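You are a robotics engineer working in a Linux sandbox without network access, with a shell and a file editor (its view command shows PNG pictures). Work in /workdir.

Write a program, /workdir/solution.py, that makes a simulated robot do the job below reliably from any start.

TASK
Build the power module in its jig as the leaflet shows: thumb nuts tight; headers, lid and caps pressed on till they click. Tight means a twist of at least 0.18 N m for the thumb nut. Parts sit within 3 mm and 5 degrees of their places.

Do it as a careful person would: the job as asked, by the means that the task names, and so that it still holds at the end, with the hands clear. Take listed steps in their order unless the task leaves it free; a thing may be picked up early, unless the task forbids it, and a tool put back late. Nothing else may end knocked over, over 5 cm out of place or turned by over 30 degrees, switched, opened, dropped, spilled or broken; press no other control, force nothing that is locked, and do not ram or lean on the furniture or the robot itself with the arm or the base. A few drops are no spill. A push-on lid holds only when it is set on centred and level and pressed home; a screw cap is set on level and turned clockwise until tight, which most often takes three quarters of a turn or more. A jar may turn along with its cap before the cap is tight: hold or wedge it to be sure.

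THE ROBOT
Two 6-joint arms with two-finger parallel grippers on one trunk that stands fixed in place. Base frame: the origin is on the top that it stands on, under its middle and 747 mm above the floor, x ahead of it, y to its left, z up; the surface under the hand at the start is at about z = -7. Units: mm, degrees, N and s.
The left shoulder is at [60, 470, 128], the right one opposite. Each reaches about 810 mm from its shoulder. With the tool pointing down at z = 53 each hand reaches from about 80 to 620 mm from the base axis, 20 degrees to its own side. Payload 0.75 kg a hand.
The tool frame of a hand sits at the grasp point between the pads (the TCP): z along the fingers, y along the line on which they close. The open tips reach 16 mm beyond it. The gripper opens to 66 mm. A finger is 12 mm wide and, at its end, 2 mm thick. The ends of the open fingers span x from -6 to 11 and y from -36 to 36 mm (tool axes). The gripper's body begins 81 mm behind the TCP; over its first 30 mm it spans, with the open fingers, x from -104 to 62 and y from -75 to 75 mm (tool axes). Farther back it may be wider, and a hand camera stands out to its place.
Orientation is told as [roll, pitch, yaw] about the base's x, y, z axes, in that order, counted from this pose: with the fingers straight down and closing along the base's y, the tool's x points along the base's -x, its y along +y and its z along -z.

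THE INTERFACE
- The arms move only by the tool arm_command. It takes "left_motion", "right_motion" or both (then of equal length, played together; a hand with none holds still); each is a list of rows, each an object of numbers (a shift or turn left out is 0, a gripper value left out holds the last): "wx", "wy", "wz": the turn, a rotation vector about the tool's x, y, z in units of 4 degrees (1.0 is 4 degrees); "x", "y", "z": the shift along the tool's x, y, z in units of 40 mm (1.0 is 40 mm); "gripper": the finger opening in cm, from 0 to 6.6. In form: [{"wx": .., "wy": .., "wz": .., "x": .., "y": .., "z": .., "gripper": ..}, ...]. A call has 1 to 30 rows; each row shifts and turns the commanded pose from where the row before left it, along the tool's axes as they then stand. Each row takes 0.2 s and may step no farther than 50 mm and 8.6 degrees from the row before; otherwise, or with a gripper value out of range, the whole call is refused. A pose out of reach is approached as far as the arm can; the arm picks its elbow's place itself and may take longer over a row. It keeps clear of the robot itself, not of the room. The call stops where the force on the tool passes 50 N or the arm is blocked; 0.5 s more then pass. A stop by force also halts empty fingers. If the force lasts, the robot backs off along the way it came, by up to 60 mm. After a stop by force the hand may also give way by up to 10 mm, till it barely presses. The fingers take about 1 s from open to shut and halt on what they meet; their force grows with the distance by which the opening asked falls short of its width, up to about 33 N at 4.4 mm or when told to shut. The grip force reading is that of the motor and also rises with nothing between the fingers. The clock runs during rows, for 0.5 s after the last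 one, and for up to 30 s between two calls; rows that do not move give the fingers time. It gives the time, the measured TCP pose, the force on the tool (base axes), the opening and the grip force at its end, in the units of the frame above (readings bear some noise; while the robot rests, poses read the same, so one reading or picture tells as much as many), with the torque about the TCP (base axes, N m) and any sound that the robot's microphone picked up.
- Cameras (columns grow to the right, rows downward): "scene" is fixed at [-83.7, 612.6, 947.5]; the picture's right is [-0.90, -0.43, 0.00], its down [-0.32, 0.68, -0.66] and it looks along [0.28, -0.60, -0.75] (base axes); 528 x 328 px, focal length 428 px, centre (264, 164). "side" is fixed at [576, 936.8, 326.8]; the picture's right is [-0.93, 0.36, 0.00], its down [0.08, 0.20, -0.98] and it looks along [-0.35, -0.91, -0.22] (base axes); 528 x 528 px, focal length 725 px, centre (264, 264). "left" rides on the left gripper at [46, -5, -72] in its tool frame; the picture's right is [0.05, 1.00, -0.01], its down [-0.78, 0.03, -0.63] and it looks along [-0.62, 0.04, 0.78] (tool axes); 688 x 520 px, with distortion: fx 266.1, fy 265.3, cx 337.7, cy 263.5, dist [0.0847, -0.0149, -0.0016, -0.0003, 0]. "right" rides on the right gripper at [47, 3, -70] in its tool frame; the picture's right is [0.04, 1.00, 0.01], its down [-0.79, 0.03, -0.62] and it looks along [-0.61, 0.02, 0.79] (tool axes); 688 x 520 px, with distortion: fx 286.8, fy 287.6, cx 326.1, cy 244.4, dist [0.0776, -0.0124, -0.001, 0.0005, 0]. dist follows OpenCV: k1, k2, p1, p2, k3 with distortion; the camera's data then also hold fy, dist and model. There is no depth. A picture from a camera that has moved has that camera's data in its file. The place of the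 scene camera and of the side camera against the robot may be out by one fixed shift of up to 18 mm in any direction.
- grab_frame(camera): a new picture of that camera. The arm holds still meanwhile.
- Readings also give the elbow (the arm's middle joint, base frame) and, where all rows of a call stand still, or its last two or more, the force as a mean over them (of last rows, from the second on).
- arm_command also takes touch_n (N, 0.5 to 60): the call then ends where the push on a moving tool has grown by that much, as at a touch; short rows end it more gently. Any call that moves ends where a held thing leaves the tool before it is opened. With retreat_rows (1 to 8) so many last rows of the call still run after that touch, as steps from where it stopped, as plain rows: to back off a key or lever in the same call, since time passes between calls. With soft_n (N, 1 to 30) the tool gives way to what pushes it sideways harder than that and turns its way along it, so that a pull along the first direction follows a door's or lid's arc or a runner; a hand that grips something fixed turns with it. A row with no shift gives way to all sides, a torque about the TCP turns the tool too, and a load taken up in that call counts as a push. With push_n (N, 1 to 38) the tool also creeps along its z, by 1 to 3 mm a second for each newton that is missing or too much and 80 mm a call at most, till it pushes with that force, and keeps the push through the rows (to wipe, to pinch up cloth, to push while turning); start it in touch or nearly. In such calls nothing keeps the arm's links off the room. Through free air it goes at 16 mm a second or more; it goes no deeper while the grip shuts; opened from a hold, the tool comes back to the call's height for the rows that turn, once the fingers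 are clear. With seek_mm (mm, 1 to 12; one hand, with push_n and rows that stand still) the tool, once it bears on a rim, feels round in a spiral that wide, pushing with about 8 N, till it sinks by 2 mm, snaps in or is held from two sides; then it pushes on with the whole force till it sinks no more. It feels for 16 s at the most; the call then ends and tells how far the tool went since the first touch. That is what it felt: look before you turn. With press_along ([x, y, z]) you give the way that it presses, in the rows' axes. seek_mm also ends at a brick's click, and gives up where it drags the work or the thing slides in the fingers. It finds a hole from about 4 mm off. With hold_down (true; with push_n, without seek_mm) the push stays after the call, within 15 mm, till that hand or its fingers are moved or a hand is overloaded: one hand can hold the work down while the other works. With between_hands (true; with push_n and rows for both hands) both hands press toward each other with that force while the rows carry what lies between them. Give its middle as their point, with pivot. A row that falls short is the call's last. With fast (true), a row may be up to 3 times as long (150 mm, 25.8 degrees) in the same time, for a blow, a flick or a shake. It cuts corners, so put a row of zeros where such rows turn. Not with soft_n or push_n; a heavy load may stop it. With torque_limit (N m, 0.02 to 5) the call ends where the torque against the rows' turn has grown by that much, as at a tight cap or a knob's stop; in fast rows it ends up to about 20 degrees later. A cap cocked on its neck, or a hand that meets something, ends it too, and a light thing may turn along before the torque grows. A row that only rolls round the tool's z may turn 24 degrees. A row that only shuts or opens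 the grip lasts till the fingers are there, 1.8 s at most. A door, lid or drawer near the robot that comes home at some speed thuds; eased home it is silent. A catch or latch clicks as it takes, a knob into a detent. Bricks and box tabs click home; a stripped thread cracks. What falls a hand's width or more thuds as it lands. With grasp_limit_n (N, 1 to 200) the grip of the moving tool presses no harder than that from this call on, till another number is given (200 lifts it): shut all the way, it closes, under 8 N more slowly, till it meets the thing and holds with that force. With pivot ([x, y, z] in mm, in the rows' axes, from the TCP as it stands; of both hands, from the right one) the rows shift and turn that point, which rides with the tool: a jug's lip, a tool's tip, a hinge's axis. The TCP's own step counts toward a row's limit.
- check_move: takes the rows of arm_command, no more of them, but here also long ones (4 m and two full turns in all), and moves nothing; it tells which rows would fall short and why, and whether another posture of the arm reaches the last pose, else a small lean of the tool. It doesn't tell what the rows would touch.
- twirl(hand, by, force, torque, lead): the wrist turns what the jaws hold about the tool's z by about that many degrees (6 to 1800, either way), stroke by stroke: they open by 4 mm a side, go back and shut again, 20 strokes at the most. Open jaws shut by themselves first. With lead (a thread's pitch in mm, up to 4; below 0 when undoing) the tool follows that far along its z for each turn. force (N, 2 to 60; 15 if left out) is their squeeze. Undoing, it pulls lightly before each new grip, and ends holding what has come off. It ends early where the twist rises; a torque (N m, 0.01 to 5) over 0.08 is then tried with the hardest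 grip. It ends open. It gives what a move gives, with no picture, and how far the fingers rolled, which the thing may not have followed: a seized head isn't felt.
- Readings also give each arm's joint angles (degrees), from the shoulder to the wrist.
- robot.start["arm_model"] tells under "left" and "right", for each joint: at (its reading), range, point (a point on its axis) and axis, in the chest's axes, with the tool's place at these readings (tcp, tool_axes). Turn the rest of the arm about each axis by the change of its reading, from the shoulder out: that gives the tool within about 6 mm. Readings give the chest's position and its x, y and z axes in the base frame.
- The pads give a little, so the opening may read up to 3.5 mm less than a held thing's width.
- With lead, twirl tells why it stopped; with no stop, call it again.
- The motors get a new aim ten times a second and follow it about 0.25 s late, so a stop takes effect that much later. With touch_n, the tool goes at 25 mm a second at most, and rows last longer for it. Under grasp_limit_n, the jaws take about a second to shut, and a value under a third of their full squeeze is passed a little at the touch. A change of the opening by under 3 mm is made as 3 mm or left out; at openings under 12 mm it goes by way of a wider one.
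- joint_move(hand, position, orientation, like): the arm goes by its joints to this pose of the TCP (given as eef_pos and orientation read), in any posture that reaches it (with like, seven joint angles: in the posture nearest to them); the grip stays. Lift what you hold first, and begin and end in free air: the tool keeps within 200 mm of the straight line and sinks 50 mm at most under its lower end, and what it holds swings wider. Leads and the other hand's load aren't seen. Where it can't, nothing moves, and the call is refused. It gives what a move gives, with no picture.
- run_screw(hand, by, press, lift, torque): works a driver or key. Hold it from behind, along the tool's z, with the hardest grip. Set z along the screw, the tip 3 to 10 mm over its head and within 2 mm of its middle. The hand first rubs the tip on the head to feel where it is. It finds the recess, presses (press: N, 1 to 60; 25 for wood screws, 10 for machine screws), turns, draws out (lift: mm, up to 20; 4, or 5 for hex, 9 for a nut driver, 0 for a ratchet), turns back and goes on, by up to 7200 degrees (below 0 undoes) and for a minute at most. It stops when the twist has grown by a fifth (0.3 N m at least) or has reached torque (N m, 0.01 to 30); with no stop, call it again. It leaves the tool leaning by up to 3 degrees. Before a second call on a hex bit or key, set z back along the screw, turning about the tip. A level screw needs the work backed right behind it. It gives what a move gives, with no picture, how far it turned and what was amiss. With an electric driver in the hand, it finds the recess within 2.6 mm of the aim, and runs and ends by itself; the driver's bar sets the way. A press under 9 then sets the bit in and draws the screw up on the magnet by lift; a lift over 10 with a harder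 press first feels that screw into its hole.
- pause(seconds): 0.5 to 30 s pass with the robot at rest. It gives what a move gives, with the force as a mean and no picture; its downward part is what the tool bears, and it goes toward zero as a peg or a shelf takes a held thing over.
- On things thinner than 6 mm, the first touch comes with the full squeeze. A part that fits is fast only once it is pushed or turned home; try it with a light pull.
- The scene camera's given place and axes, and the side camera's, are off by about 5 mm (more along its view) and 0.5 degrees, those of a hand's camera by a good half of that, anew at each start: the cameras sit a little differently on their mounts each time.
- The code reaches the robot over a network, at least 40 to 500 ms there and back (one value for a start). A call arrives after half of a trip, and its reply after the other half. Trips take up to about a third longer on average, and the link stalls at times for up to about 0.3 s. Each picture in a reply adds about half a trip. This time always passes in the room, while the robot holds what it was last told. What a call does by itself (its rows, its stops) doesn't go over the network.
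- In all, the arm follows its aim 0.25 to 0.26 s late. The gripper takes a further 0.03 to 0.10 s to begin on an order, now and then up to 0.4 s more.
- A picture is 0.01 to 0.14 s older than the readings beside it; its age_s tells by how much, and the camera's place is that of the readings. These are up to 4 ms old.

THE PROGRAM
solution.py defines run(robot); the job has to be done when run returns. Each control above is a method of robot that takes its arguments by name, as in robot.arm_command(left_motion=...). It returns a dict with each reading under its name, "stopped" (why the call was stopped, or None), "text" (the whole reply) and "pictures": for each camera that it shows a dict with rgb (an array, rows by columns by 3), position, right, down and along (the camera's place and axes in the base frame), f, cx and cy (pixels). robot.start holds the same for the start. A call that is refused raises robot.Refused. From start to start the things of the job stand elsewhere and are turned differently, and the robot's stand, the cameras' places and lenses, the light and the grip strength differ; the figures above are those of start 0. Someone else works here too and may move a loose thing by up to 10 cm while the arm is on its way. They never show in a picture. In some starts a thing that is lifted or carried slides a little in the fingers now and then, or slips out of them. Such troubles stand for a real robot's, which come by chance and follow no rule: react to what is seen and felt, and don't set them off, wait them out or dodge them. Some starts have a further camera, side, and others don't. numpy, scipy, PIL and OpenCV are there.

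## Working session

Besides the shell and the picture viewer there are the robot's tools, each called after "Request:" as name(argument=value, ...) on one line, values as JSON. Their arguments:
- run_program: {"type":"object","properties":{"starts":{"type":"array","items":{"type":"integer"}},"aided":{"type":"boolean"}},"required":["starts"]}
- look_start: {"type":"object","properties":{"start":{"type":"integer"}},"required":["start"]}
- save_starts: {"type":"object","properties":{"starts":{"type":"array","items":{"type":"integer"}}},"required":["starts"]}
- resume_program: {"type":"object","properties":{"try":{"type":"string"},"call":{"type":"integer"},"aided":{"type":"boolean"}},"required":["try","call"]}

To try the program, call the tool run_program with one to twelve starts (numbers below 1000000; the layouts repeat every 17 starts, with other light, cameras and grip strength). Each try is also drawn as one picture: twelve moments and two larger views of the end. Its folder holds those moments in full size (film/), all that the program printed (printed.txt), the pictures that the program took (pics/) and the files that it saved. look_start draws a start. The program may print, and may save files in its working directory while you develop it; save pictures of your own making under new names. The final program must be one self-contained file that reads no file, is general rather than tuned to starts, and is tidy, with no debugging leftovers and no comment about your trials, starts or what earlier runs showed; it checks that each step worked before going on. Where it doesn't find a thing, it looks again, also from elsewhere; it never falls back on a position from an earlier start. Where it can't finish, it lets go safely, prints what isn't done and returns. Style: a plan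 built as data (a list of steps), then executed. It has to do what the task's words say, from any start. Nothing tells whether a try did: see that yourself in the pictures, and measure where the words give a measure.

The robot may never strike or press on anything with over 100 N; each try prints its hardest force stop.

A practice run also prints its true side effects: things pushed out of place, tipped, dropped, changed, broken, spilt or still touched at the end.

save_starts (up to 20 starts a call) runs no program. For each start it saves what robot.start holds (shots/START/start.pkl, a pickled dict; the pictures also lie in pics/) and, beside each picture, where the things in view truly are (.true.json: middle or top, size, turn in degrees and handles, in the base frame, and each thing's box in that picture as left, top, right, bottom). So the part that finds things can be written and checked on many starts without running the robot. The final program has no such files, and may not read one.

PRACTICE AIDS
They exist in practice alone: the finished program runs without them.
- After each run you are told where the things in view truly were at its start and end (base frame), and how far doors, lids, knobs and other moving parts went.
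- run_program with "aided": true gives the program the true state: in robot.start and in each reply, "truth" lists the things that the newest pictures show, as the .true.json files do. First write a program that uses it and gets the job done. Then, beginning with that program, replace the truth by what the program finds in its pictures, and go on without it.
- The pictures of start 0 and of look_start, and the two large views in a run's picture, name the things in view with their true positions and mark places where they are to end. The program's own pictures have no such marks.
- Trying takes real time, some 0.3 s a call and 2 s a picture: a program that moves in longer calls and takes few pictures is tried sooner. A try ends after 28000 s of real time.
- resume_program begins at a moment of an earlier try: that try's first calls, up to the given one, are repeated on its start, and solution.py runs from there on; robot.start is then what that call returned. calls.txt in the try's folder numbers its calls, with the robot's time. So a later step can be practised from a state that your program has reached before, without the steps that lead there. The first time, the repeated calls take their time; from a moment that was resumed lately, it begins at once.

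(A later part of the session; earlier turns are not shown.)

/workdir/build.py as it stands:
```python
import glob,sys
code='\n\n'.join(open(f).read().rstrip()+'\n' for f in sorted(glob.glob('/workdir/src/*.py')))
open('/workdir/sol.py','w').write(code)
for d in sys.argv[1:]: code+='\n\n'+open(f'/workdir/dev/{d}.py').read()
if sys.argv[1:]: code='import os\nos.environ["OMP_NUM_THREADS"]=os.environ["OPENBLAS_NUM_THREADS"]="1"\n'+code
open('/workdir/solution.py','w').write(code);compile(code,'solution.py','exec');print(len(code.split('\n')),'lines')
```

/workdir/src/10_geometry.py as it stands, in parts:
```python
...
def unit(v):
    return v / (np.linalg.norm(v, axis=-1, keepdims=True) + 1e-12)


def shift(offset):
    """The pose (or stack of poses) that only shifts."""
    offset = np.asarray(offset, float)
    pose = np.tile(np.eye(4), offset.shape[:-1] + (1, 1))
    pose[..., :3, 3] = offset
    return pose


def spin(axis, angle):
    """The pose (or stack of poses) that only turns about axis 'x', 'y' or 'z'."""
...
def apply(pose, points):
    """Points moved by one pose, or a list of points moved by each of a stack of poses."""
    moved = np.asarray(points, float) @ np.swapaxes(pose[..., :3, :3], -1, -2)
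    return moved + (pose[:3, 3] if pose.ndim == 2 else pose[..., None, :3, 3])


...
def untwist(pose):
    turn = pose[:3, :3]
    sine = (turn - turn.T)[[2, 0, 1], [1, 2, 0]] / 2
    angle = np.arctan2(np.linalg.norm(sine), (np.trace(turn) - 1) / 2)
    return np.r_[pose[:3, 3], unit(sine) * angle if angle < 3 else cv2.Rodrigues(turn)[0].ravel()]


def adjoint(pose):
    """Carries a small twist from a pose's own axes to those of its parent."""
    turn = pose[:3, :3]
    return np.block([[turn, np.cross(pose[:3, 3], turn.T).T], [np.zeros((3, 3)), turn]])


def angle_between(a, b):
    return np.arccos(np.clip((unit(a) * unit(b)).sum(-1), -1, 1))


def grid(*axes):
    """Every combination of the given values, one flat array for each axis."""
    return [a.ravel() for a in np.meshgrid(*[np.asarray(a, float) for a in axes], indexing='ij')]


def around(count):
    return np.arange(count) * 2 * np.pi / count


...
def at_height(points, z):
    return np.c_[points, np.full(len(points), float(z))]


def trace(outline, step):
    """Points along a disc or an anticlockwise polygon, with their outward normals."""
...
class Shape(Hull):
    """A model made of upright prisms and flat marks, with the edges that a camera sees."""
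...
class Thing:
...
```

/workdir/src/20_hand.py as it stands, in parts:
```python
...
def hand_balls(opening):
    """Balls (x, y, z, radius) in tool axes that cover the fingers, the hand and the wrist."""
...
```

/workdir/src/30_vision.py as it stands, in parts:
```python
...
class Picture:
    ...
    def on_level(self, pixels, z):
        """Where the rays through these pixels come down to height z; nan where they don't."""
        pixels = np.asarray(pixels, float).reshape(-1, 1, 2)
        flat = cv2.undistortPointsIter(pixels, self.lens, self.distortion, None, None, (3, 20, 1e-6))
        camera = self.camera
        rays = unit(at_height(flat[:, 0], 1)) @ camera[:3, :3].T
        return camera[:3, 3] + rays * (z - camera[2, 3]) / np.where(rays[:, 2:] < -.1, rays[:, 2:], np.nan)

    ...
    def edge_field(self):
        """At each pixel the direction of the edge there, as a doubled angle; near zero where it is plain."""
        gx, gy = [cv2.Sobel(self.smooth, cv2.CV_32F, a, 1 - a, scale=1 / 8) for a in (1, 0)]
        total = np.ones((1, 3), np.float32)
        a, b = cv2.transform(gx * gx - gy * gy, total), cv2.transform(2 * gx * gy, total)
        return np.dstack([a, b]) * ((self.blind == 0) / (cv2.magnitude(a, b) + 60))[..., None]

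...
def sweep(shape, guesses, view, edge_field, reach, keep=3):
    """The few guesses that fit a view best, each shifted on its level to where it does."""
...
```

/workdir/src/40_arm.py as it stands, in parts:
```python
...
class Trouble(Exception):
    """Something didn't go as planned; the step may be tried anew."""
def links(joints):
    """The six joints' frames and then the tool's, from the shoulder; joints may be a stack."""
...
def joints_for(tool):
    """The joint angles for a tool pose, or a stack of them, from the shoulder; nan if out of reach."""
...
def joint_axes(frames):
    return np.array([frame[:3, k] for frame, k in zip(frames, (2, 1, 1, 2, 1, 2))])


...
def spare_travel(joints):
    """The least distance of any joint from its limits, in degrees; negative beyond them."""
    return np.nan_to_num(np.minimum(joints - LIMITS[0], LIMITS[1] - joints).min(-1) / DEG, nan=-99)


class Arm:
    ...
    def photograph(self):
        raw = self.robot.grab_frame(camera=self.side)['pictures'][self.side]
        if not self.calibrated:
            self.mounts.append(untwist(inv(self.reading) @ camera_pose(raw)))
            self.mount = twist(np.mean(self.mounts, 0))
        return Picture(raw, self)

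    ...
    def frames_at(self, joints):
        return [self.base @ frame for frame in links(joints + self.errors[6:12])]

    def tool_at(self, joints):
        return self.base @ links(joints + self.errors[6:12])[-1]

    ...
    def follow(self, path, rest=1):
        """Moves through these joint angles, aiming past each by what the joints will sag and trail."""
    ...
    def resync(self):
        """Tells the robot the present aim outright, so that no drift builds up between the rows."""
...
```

```bash
cd /workdir; cat > src/50_models.py <<'E'
# ---------------------------------------------------------------- models, at nominal size

BOTH, THREE = (-1, 1), (-1, 0, 1)
BED = 24.5          # height of the jig's block over the bench
STUD_X, PITCH = 72, 34.5


def corner_screws(diameter, x, y, z):
    return [Mark(Disc(diameter, a * x, b * y), z) for a in BOTH for b in BOTH]


# name: solids, flat marks, spacing of the edge points
MODELS = {
    'jig': ([Solid(box(219, 98), 0, 10, ''), Solid(box(166.4, 34.3), 10, BED, 'top')]
            + [Solid(Disc(6, k * STUD_X), BED, BED + 18.5, 'side') for k in BOTH],
            corner_screws(8.5, 100, 40, 11.35)
            + [Mark(box(70.2, 13.2, 0, -40), 10.1), Mark(np.array([[-75.3, -33.8], [-65, -47.2], [-54.7, -33.8]]), 10.1)],
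            3),
    'left tray': ([Solid(box(218.7, 281.6), 0, 5.6, 'top')]
                  + [Solid(box(7.4, 253.5, k * 37.85, 4.65), 5.6, 13.45, 'top foot') for k in BOTH],
                  corner_screws(5.6, 103.25, 134.9, 7.5), 6),
    'right tray': ([Solid(box(208, 247.4), 0, 5.6, 'top')]
                   + [Solid(box(27.9, 17.9, k * 60.1, 29.9), 5.6, 11.5, 'top') for k in THREE]
                   + [Solid(Disc(5, k * 35, 90), 5.6, 13.6, '') for k in BOTH],
                   corner_screws(5.6, 98.2, 118.05, 7.5) + [Mark(box(59.8, 10.5, 0, -117.8), 5.6)], 4),
    'leaflet': ([Solid(box(420, 297, 0, 148.5), -200, 0, 'top')], [], 6),
    'trunk': ([Solid(Disc(112), -20, 45), Solid(box(80, 80), 45, 105), Solid(box(150, 64, -48), 105, 700)], [], 30),
    'arm base': ([Solid(box(260, 210, -28), -150, -104), Solid(Disc(140), -104, 35)], [], 30),
}


def model(name, scale=1.):
    return Shape(*MODELS[name], scale)
E
cat > src/60_world.py <<'E'
# ---------------------------------------------------------------- the bench, and moving about on it

class Bench:
    """What is known of the things on the bench, and both arms' ways between them."""

    PARKED = np.array([0, -14, 100, 0, 90, 0]) * DEG

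    def __init__(self, robot):
        self.arms = [Arm(robot, side) for side in ('left', 'right')]
        self.top, self.scale = 0., .96
        self.fixtures = {arm.side + ' arm': Thing('arm base', model('arm base'), arm.shoulder @ spin('z', -arm.sign * 90 * DEG))
                         for arm in self.arms}
        self.fixtures['trunk'] = Thing('trunk', model('trunk'), np.eye(4))
        self.parts = []
        self.held = None            # the part in a hand, and its pose in tool axes
        self.unknown_height = 55.   # how high things may stand that haven't been seen yet

    def distance(self, points, ignore=()):
        """How far each point is from the nearest thing, up to 60 mm."""
        flat = points.reshape(-1, 3)
        nearest = np.minimum(flat[:, 2] - self.top - self.unknown_height, 80)
        for thing in [*self.fixtures.values(), *self.parts]:
            if thing not in ignore and not (self.held and thing is self.held[0]):
                skin = apply(thing.place, thing.shape.skin)
                near = np.flatnonzero(flat[:, 2] < skin[:, 2].max() + 60)
                near = near[((flat[near] > skin.min(0) - 70) & (flat[near] < skin.max(0) + 70)).all(1)]
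                nearest[near] = np.minimum(nearest[near], thing.shape.distance(apply(inv(thing.place), flat[near])))
        return nearest.reshape(points.shape[:-1])

    def clearance(self, arm, joints):
        """For each of a stack of postures, the least gap that the arm and its load leave to anything."""
        balls = hand_balls(arm.opening)
        balls = balls[(balls[:, 3] > 4) | np.isin(balls[:, 2], (15.7, -13, -50))]
        if self.held:
            skin = apply(self.held[1], self.held[0].shape.skin)
            balls = np.vstack([balls, at_height(skin[::1 + len(skin) // 60], 0)])
        frames = arm.frames_at(np.nan_to_num(joints))
        forearm = apply(frames[2], np.outer([120, 180, 240], Z))
        return np.minimum((self.distance(apply(frames[6], balls[:, :3])) - balls[:, 3]).min(-1),
                          self.distance(forearm).min(-1) - 36)

    def route(self, arm, goal):
        """Joint angles along a way to the goal that bends upward and inward round what is in between."""
        count = int((abs(goal - arm.joints) / DEG / [4, 4, 5, 12, 10, 15]).max()) + 2
        direct = np.linspace(arm.joints, goal, count)
        rise, pull = grid([0, -50, -25, 12, 25, 45, 70, 100, 140, 190], [0, 35, 80, 140])
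        wrists = links(direct)[4][:, None, :3, 3]
        wrists = wrists + rise[:, None] * Z - pull[:, None] * unit(wrists * [1, 1, 0])
        options = np.repeat(direct[:, None], len(rise), 1)
        options[..., :3] = joints_for(shift(wrists + HAND * Z))[..., :3]
        gaps = self.clearance(arm, options)
        gaps[spare_travel(options) < min(0, spare_travel(direct).min()) - .1] = -99
        from_start, to_goal = np.arange(count), np.arange(count)[::-1]
        wanted = np.minimum(28, np.minimum(gaps[0, 0] + 14 * from_start, gaps[-1, 0] + 14 * to_goal))
        wanted = np.maximum(wanted, 16 if count > 2 else 0)
        cost = 30 * np.maximum(wanted[:, None] - gaps, 0) ** 2 + (12 if self.held else 2) * rise + pull
        jump = (rise[:, None] - rise) ** 2 + (pull[:, None] - pull) ** 2
        total, came_from = jump[0] + cost[0], []
        for row in cost[1:]:
            came_from.append((total[:, None] + jump).argmin(0))
            total = (total[:, None] + jump).min(0) + row
        chosen = [(total + jump[0]).argmin()]
        for earlier in came_from[::-1]:
            chosen.insert(0, earlier[chosen[0]])
        if (gaps[range(count), chosen] < np.minimum(wanted - 12, 6)).any():
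            raise Trouble(f'the {arm.side} arm has no free way')
        return np.vstack([arm.joints, options[range(count), chosen], goal])

    def travel(self, arm, goal):
        """Takes the arm to these joint angles; the other arm first makes room."""
        if goal is not self.PARKED:
            self.park(*[other for other in self.arms if other is not arm])
        knots = self.route(arm, goal)
        tools = arm.tool_at(knots)
        steps = np.array([untwist(step) for step in inv(tools[:-1]) @ tools[1:]])
        rows = np.maximum(np.linalg.norm(steps[:, :3], axis=1) / (32 if self.held else 40),
                          np.linalg.norm(steps[:, 3:], axis=1) / (7.6 * DEG))
        along = np.r_[0, np.cumsum(rows + 1e-6)]
        ease = min(.4, along[-1] / 2)
        times = np.r_[np.linspace(ease, along[-1] - ease, int(np.ceil(along[-1] - 2 * ease)) + 1), along[-1]]
        arm.follow(np.array([np.interp(times, along, joint) for joint in knots.T]).T)

    def park(self, *arms):
        for arm in arms:
            if abs(arm.joints - self.PARKED).max() > 5 * DEG:
                self.travel(arm, self.PARKED)

    def viewpoints(self, arm, target, distances, slants, bearings, gap=18):
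        """Postures from which the hand camera has the target in the free part of its picture."""
        distance, slant, bearing, roll = grid(distances, slants, bearings, around(12))
        gaze = (shift(target) @ spin('z', bearing) @ spin('y', slant * DEG) @ shift(np.outer(distance, Z))
                @ DOWN @ spin('z', roll))
        joints = arm.solve(gaze @ spin('y', 20 * DEG) @ shift(-arm.eye[:3, 3]))
        joints = joints[spare_travel(joints) > 2]
        return joints[self.clearance(arm, joints) > gap] if len(joints) else joints
E
cat > src/70_calibration.py <<'E'
# ---------------------------------------------------------------- calibration against the jig and the trays

LANDMARKS = {'jig': (0, 0, 0), 'left tray': (-270, 55, 0), 'right tray': (270, 45, 0)}    # about where, from the jig
Sighting = namedtuple('Sighting', 'picture name pose scale information')


class Calibration:
    """Finds the arms' errors, the bench's height and the landmarks' places and sizes together."""

    ARM_SPREAD = np.r_[[2] * 3, np.array([.5, .5, .5, 1.5, 1, 1, 3, 3, 3.5]) * DEG, [4] * 3, [.3 * DEG] * 3]
    READING_NOISE = np.diag(np.repeat([.2, .04 * DEG], 3) ** 2)

    def __init__(self, bench):
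        self.bench, self.pictures, self.sightings = bench, [], []
        self.spread = np.r_[self.ARM_SPREAD, self.ARM_SPREAD, 8, [60, 60, .2, .04] * len(LANDMARKS)]
        self.expected = np.zeros(len(self.spread))
        self.values, self.covariance = self.expected.copy(), np.diag(self.spread ** 2)

    def begin(self, jig):
        for index, offset in enumerate(LANDMARKS.values()):
            self.expected[37 + 4 * index:][:4] = (*apply(jig, offset)[:2], np.arctan2(jig[1, 0], jig[0, 0]), self.bench.scale)
        self.expected[36] = self.bench.top
        self.values = self.expected.copy()
        self.publish()

    def columns(self, arm, name):
        return np.r_[18 * self.bench.arms.index(arm) + np.arange(18), 36, 37 + 4 * list(LANDMARKS).index(name) + np.arange(4)]

    def landmark(self, name):
        x, y, yaw, scale = self.values[37 + 4 * list(LANDMARKS).index(name):][:4]
        return shift([x, y, self.values[36]]) @ spin('z', yaw), scale

    def publish(self):
        self.bench.top, self.bench.scale = self.values[36], self.landmark('jig')[1]
        for name in LANDMARKS:
            place, scale = self.landmark(name)
            self.bench.fixtures[name] = Thing(name, model(name, scale), place)

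    def slopes(self, arm, joints, name):
        """How a landmark's pose in the camera changes with each unknown that bears on it."""
        frames, (place, scale) = arm.frames_at(joints), self.landmark(name)
        to_camera, axes = inv(frames[6] @ arm.eye), joint_axes(frames)
        turns = np.c_[np.cross([frame[:3, 3] for frame in frames[:6]], axes), axes].T
        in_base = np.c_[-adjoint(arm.base), -turns, -adjoint(inv(to_camera)),
                        np.eye(6)[:, [2, 0, 1]], adjoint(place)[:, 5]]
        return np.c_[adjoint(to_camera) @ in_base, np.r_[-(to_camera @ place)[:3, 3] / scale, 0, 0, 0]]

    def doubt(self, picture, name):
        """By how many pixels a landmark may lie from where it is expected in a picture."""
        columns = self.columns(picture.arm, name)
        middle = apply(inv(picture.camera), self.bench.fixtures[name].middle)
        slopes = (adjoint(shift(-middle)) @ self.slopes(picture.arm, picture.joints, name))[:3]
        return np.sqrt(np.trace(slopes @ self.covariance[np.ix_(columns, columns)] @ slopes.T)) * 300 / np.linalg.norm(middle)

    def sight(self, picture, name):
        thing, camera = self.bench.fixtures[name], picture.camera
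        doubt = self.doubt(picture, name)
        radii, slide = ((8, 6, 5, 4, 3, 2), int(min(48, 2.5 * doubt))) if doubt > 1.6 else ((4, 3, 2), 0)
        found = fit(thing.shape, thing.place, [View(picture, camera)], np.repeat([1, .4], 3) * np.clip(doubt, 2, 15),
                    radii, slide=slide)
        if found.score < (.6 if name == 'jig' else .4) or found.count < .4 * len(thing.shape.edges):
            return False
        carry = adjoint(shift(-thing.middle) @ camera)
        information = carry.T @ found.information @ carry / (1 if name == 'jig' else 6)
        information = information @ np.linalg.inv(np.eye(6) + self.READING_NOISE @ information)
        self.sightings.append(Sighting(picture, name, inv(camera) @ found.place, self.landmark(name)[1], information))
        return True

    def solve(self, rounds=4):
        """Fits all unknowns to the sightings; gives how badly each sighting fits."""
        for count in range(rounds):
            normal, pull, misfits = np.diag(self.spread ** -2), (self.expected - self.values) / self.spread ** 2, []
            for picture, name, pose, assumed_scale, information in self.sightings:
                place, scale = self.landmark(name)
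                predicted = inv(picture.camera) @ place
                predicted[:3, 3] *= assumed_scale / scale
                error = untwist(pose @ inv(predicted))
                misfits.append(error @ information @ error)
                slopes, columns = self.slopes(picture.arm, picture.joints, name), self.columns(picture.arm, name)
                weighted = slopes.T @ information / (1 + misfits[-1] / 25 * (count > 1))
                normal[np.ix_(columns, columns)] += weighted @ slopes
                pull[columns] += weighted @ error
            self.covariance = np.linalg.inv(normal)
            self.values = self.values + self.covariance @ pull
            for index, arm in enumerate(self.bench.arms):
                arm.errors = self.values[18 * index:][:18]
        self.publish()
        return np.array(misfits)

    def add(self, picture):
        self.pictures.append(picture)
        if [name for name in LANDMARKS if self.sight(picture, name)]:
            self.solve()

    def most_telling(self, arm, name, postures):
        """The posture whose view of the landmark would teach the most for the way there."""
        columns = self.columns(arm, name)
        covariance, noise = self.covariance[np.ix_(columns, columns)], 3 * self.READING_NOISE
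        postures = postures[np.random.default_rng(len(self.pictures)).permutation(len(postures))[:120]]
        gains = [np.linalg.slogdet(noise + slopes @ covariance @ slopes.T)[1]
                 for slopes in (self.slopes(arm, joints, name) for joints in postures)]
        return postures[np.argmax(gains - .6 * abs(postures - arm.joints).max(1))]

    def take_views(self, arm, names):
        for name in names:
            target = self.bench.fixtures[name].middle
            postures = self.bench.viewpoints(arm, target, (190, 250) if name == 'jig' else (230, 280), (0, 22, 42), around(8))
            if len(postures):
                self.bench.travel(arm, self.most_telling(arm, name, postures))
                self.add(arm.photograph())

    def finish(self):
        """Measures all pictures anew, now that it is known where to look in them."""
        for _ in range(2):
            self.sightings = []
            for picture, name in itertools.product(self.pictures, LANDMARKS):
                self.sight(picture, name)
            misfits = self.solve(5)
        return misfits
E
cat > dev/log.py <<'E'
import pickle, time, sys, traceback
np.set_printoptions(precision=2, suppress=True, linewidth=220)
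cv2.setNumThreads(1)
class Logged:
    """Passes calls on to the robot and records them (pictures without pixels; the harness saves those)."""
    def __init__(self, robot):
        self.robot, self.start, self.Refused, self.n = robot, robot.start, robot.Refused, 0
        self.f = open('calls.pkl', 'wb'); self.dump('start', {}, robot.start); self.clock = 0
    def dump(self, name, kw, r):
        r = {**r, 'pictures': {c: {k: v for k, v in p.items() if k != 'rgb'} for c, p in r.get('pictures', {}).items()}}
        pickle.dump((name, kw, r), self.f); self.f.flush()
    def __getattr__(self, name):
        def call(**kw):
            self.n += 1
            try: r = getattr(self.robot, name)(**kw)
            except self.Refused as e:
                print('REFUSED', name, e); self.dump(name, kw, {'refused': str(e)}); raise
            self.dump(name, kw, r); self.clock = r.get('clock', self.clock)
            odd = [l for l in r.get('text', '').split('\n') if l and not l.startswith(('left_', 'right_', 'clock', 'chest', 'left joints', 'right joints'))]
            if odd and name != 'grab_frame': print('   #%d %s:' % (self.n, name), ' | '.join(odd))
            return r
        return call
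E
cat > dev/survey.py <<'E'
def find_jig(bench, picture):
    hsv = cv2.cvtColor(picture.smooth, cv2.COLOR_RGB2HSV)
    mask = cv2.inRange(hsv, (14, 90, 90), (38, 255, 255))
    n, lab, st, cen = cv2.connectedComponentsWithStats(mask)
    shape = model('jig', bench.scale); view = View(picture, picture.camera); ef = cv2.GaussianBlur(picture.edge_field(), (0, 0), 1.5)
    best = None
    for k in range(1, n):
        if not 25 < st[k, 4] < 900: continue
        p = picture.on_level(cen[k], bench.top + 10)[0]
        if np.isnan(p).any() or np.hypot(*p[:2]) > 520: continue
        G = shift([p[0], p[1], bench.top]) @ spin('z', around(90)) @ shift(np.array([65, 38.3, 0]) * bench.scale)
        for g in sweep(shape, G, view, ef, 3, 1):
            f = fit(shape, g, [view], (15, 15, 15, 4, 4, 6), (7, 5, 4, 3, 2, 2))
            print('jig?', p, round(f.score, 2), f.count)
            if f.count > 110 and f.score > .6 and (best is None or f.score > best.score): best = f
    return best

def run(robot):
    robot = Logged(robot); t0 = time.process_time()
    bench = Bench(robot); bench.top = -4.
    left, right = bench.arms
    for arm in bench.arms: arm.resync()
    bench.fixtures['leaflet'] = Thing('leaflet', model('leaflet', 1.), shift([370, 0, 0]) @ spin('z', -90 * DEG) @ spin('x', 63 * DEG))
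    cal = Calibration(bench)
    for target in ([250, 0, 0], [220, 80, 0], [220, -80, 0], [320, 0, 0]):
        V = bench.viewpoints(left, target, (290,), (0, 15, 30), around(8))
        T = left.tool_at(V); bench.travel(left, V[np.argmax(-T[:, 0, 0] - T[:, 2, 2] - .3 * abs(V - left.joints).max(1))])
        pic = left.photograph(); f = find_jig(bench, pic)
        if f: break
    cal.begin(f.place); cal.add(pic)
    bench.fixtures['leaflet'] = Thing('leaflet', Shape([Solid(box(560, 310, 0, 155), -200, 0)], [], 30), bench.fixtures['jig'].place @ shift([0, 165, 0]) @ spin('x', 63 * DEG))
    for arm in bench.arms:
        tray = arm.side + ' tray'
        cal.take_views(arm, ['jig'] * 5 + [tray] * 3 + ['jig'] * 3)
        print(arm.side, robot.n, robot.clock, round(time.process_time() - t0), len(cal.sightings))
        for x, y in ((70, 130), (260, 60), (430, 60), (500, 330), (380, 430), (270, 300), (100, 290)):
            t = np.array([x, y * arm.sign, 0])
            V = bench.viewpoints(arm, t, (290,), (0, 15, 30, 45), around(8))
            if not len(V): print('no view', t); continue
            C = arm.tool_at(V) @ arm.eye
            bench.travel(arm, V[np.argmin(2 * angle_between(C[:, :3, 3] - t, Z) + abs(V - arm.joints).max(1))])
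            cal.add(arm.photograph()); print('survey', robot.n)
        t = apply(bench.fixtures['jig'].place, [-60 * arm.sign + 40, 230, 40])
        V = bench.viewpoints(arm, t, (270,), (35, 50, 60), around(24)); T = arm.tool_at(V); C = T @ arm.eye; N = bench.fixtures['leaflet'].place
        bench.travel(arm, V[np.argmin(2 * angle_between(C[:, :3, 3] - t, N[:3, 2]) + abs(T[:, :3, 0] @ N[:3, 0]) + .2 * abs(V - arm.joints).max(1))])
        arm.photograph(); print('leaflet', robot.n)
    m = cal.finish()
    print([(s.picture.arm.side[0], s.name[0], round(v)) for s, v in zip(cal.sightings, m)])
    U = np.r_[1, 1, 1, [DEG] * 9, 1, 1, 1, [DEG] * 3]; sd = np.sqrt(np.diag(cal.covariance))
    for k, arm in enumerate(bench.arms): print(arm.errors / U)
    J = bench.fixtures['jig'].place
    print('RES top %.2f s %.4f(%.4f)' % (bench.top, bench.scale, sd[40]), J[:2, 3], round(cal.values[39] / DEG, 1), *[np.r_[(untwist(inv(J) @ cal.landmark(n)[0]) / U[:6])[[0, 1, 5]], 100 * cal.landmark(n)[1]] for n in list(LANDMARKS)[1:]], 'cpu', round(time.process_time() - t0), 'clock', robot.clock)
    pickle.dump((cal.values, [a.mount for a in bench.arms]), open('cal.pkl', 'wb'))
E
python3 build.py log survey
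```

```text
925 lines
```

Request:
run_program(starts=[0,1])

```text
start 0: the program ran to its end; ended at 156 s after 86 calls; force stops 0; side effects: none; picture: runs/008_start0/film.png
truly, at the start (base frame, mm): copper base plate middle [313.0, 196.0, 8.0], turned -92.0 degrees; module housing middle [199.0, 226.0, 7.0], turned 133.0 degrees; chip substrate middle [437.0, -349.0, 10.0], turned 180.0 degrees; chip substrate middle [300.0, -266.0, 16.0], turned -151.0 degrees; chip substrate middle [194.0, -455.0, 13.0], turned -128.0 degrees; thumb nut middle [427.0, -471.0, 5.0], turned -18.0 degrees; thumb nut middle [386.0, -217.0, 5.0], turned -141.0 degrees; blue signal header middle [40.0, -145.0, -4.0], turned 38.0 degrees; green signal header middle [306.0, -328.0, 2.0], turned 152.0 degrees; yellow signal header middle [0.0, -193.0, -4.0], turned 30.0 degrees; module lid middle [448.0, 82.0, 4.0], turned -96.0 degrees; terminal cap middle [59.0, -305.0, -1.0], turned -160.0 degrees; terminal cap middle [163.0, -97.0, -1.0], turned -75.0 degrees; terminal cap middle [75.0, -53.0, -1.0], turned -23.0 degrees; leaflet middle [573.0, -106.0, 125.0], turned -102.0 degrees
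truly, at the end (base frame, mm): copper base plate middle [313.0, 196.0, 8.0], turned -92.0 degrees; module housing middle [199.0, 226.0, 7.0], turned 133.0 degrees; chip substrate middle [437.0, -349.0, 10.0], turned 180.0 degrees; chip substrate middle [300.0, -266.0, 16.0], turned -151.0 degrees; chip substrate middle [194.0, -455.0, 13.0], turned -128.0 degrees; thumb nut middle [427.0, -471.0, 5.0], turned -18.0 degrees; thumb nut middle [386.0, -217.0, 5.0], turned -141.0 degrees; blue signal header middle [40.0, -145.0, -4.0], turned 38.0 degrees; green signal header middle [306.0, -328.0, 2.0], turned 152.0 degrees; yellow signal header middle [0.0, -193.0, -4.0], turned 30.0 degrees; module lid middle [448.0, 82.0, 4.0], turned -96.0 degrees; terminal cap middle [59.0, -305.0, -1.0], turned -160.0 degrees; terminal cap middle [163.0, -97.0, -1.0], turned -75.0 degrees; terminal cap middle [75.0, -53.0, -1.0], turned -23.0 degrees; leaflet middle [573.0, -106.0, 125.0], turned -102.0 degrees
jig? [248.57   5.62   6.  ] 1.0 168
jig? [ 321.56 -244.33    6.  ] 0.19 53
jig? [295.02 208.28   6.  ] 0.4 128
jig? [298.77 224.85   6.  ] 0.43 80
jig? [305.43 297.88   6.  ] 0.55 50
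jig? [302.27 246.81   6.  ] 0.31 72
jig? [342.1  138.55   6.  ] 0.45 85
left 30 52.1 2 19
survey 32
survey 34
survey 36
survey 38
survey 40
survey 42
survey 44
leaflet 46
right 70 130.6 4 39
survey 72
survey 74
survey 76
survey 78
survey 80
survey 82
survey 84
leaflet 86
[('l', 'j', 0), ('l', 'j', 1), ('l', 'j', 3), ('l', 'j', 4), ('l', 'r', 5), ('l', 'j', 3), ('l', 'r', 2), ('l', 'j', 3), ('l', 'r', 3), ('l', 'l', 3), ('l', 'j', 1), ('l', 'l', 6), ('l', 'l', 5), ('l', 'j', 2), ('l', 'r', 16), ('l', 'j', 3), ('l', 'r', 9), ('l', 'j', 1), ('l', 'r', 14), ('l', 'l', 2), ('l', 'j', 1), ('l', 'l', 3), ('l', 'l', 4), ('l', 'l', 4), ('l', 'l', 5), ('r', 'j', 15), ('r', 'l', 6), ('r', 'j', 18), ('r', 'j', 3), ('r', 'j', 8), ('r', 'j', 14), ('r', 'j', 72), ('r', 'r', 6), ('r', 'j', 4), ('r', 'r', 9), ('r', 'r', 5), ('r', 'j', 2), ('r', 'j', 2), ('r', 'j', 3), ('r', 'r', 12), ('r', 'j', 1), ('r', 'r', 3), ('r', 'j', 3), ('r', 'r', 2), ('r', 'r', 39), ('r', 'r', 39)]
[ 0.09  1.46  0.39 -0.14  0.3   0.11  0.96 -0.   -0.51 -2.69  0.63  4.76 -1.75 -2.28 -4.36  0.13 -0.14 -0.06]
[-0.01 -1.42 -0.22 -0.04  0.55 -0.   -0.01 -0.68 -0.04  0.93 -1.06  2.53  0.23 -3.18 -2.76 -0.15  0.19  0.17]
RES top -6.67 s 0.9509(0.0008) [255.89 -71.34] -104.2 [-270.08   55.05    0.02   95.03] [268.32  44.83  -0.05  94.99] cpu 6 clock 155.7

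start 1: the program ran to its end; ended at 162 s after 85 calls; force stops 0; side effects: none; picture: runs/008_start1/film.png
truly, at the start (base frame, mm): copper base plate middle [166.0, 255.0, 8.0], turned -83.0 degrees; module housing middle [294.0, 347.0, 8.0], turned -144.0 degrees; chip substrate middle [378.0, -434.0, 11.0], turned -148.0 degrees; chip substrate middle [204.0, -156.0, 11.0], turned 16.0 degrees; chip substrate middle [546.0, -314.0, 11.0], turned -78.0 degrees; thumb nut middle [339.0, -60.0, 6.0], turned 117.0 degrees; thumb nut middle [68.0, -174.0, 6.0], turned 81.0 degrees; blue signal header middle [427.0, -44.0, -4.0], turned 68.0 degrees; green signal header middle [431.0, -440.0, -4.0], turned 52.0 degrees; yellow signal header middle [220.0, -257.0, 2.0], turned -107.0 degrees; module lid middle [391.0, 71.0, 0.0], turned -174.0 degrees; terminal cap middle [465.0, -309.0, 0.0], turned 158.0 degrees; terminal cap middle [354.0, -251.0, 6.0], turned -26.0 degrees; terminal cap middle [31.0, -296.0, 0.0], turned 52.0 degrees; leaflet middle [567.0, 5.0, 125.0], turned -88.0 degrees
truly, at the end (base frame, mm): copper base plate middle [166.0, 255.0, 8.0], turned -83.0 degrees; module housing middle [294.0, 347.0, 8.0], turned -144.0 degrees; chip substrate middle [378.0, -434.0, 11.0], turned -148.0 degrees; chip substrate middle [204.0, -156.0, 11.0], turned 16.0 degrees; chip substrate middle [546.0, -314.0, 11.0], turned -78.0 degrees; thumb nut middle [339.0, -60.0, 6.0], turned 117.0 degrees; thumb nut middle [68.0, -174.0, 6.0], turned 81.0 degrees; blue signal header middle [427.0, -44.0, -4.0], turned 68.0 degrees; green signal header middle [431.0, -440.0, -4.0], turned 52.0 degrees; yellow signal header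 middle [220.0, -257.0, 2.0], turned -107.0 degrees; module lid middle [391.0, 71.0, 0.0], turned -174.0 degrees; terminal cap middle [465.0, -309.0, 0.0], turned 158.0 degrees; terminal cap middle [354.0, -251.0, 6.0], turned -26.0 degrees; terminal cap middle [31.0, -296.0, 0.0], turned 52.0 degrees; leaflet middle [567.0, 5.0, 125.0], turned -88.0 degrees
jig? [189.66  51.     6.  ] 0.97 253
jig? [337.99 -72.69   6.  ] 0.29 91
jig? [488.58 -73.63   6.  ] 0.37 239
jig? [506.62 -74.55   6.  ] 0.35 241
left 30 60.1 2 20
survey 32
survey 34
survey 36
survey 38
survey 40
survey 42
survey 44
leaflet 46
right 69 136.6 4 43
survey 71
survey 73
survey 75
survey 77
survey 79
survey 81
survey 83
leaflet 85
[('l', 'j', 1), ('l', 'j', 1), ('l', 'r', 25), ('l', 'j', 4), ('l', 'j', 2), ('l', 'j', 3), ('l', 'l', 3), ('l', 'j', 2), ('l', 'j', 2), ('l', 'l', 30), ('l', 'j', 15), ('l', 'l', 64), ('l', 'j', 3), ('l', 'l', 70), ('l', 'j', 5), ('l', 'r', 16), ('l', 'j', 2), ('l', 'r', 19), ('l', 'j', 4), ('l', 'r', 21), ('l', 'j', 1), ('l', 'j', 2), ('l', 'l', 37), ('l', 'j', 4), ('l', 'l', 85), ('r', 'j', 1), ('r', 'j', 1), ('r', 'l', 7), ('r', 'j', 14), ('r', 'j', 3), ('r', 'j', 3), ('r', 'l', 7), ('r', 'j', 6), ('r', 'l', 6), ('r', 'r', 7), ('r', 'r', 2), ('r', 'r', 2), ('r', 'j', 1), ('r', 'l', 3), ('r', 'j', 2), ('r', 'l', 10), ('r', 'j', 2), ('r', 'l', 1), ('r', 'j', 5), ('r', 'j', 1), ('r', 'r', 10), ('r', 'r', 2), ('r', 'r', 5), ('r', 'r', 3), ('r', 'r', 11)]
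[ 0.04  0.39  0.09  0.   -0.46  0.02  0.17  0.34  0.4   0.02 -1.01 -3.62  1.58 -1.02  2.26 -0.12 -0.02 -0.07]
[-0.06 -0.4   0.17  0.01  0.05 -0.   -0.03 -0.02  0.09  0.8  -1.51  0.01 -1.26 -1.42 -1.55 -0.15  0.27  0.21]
RES top -8.13 s 0.9982(0.0006) [232.16 -14.53] -87.2 [-270.62   51.38   -0.12   97.21] [269.4   45.36  -0.01  99.66] cpu 6 clock 162.0
```

```bash
cd /workdir; cat >> dev/log.py <<'E'
import builtins
def print(*a, **k):
    with open('out.txt', 'a') as f: builtins.print(*a, file=f, **k)
    if a and str(a[0]).startswith(('RES', 'REFUSED')): builtins.print(*a, **k)
E
python3 build.py log survey
```

```text
929 lines
```

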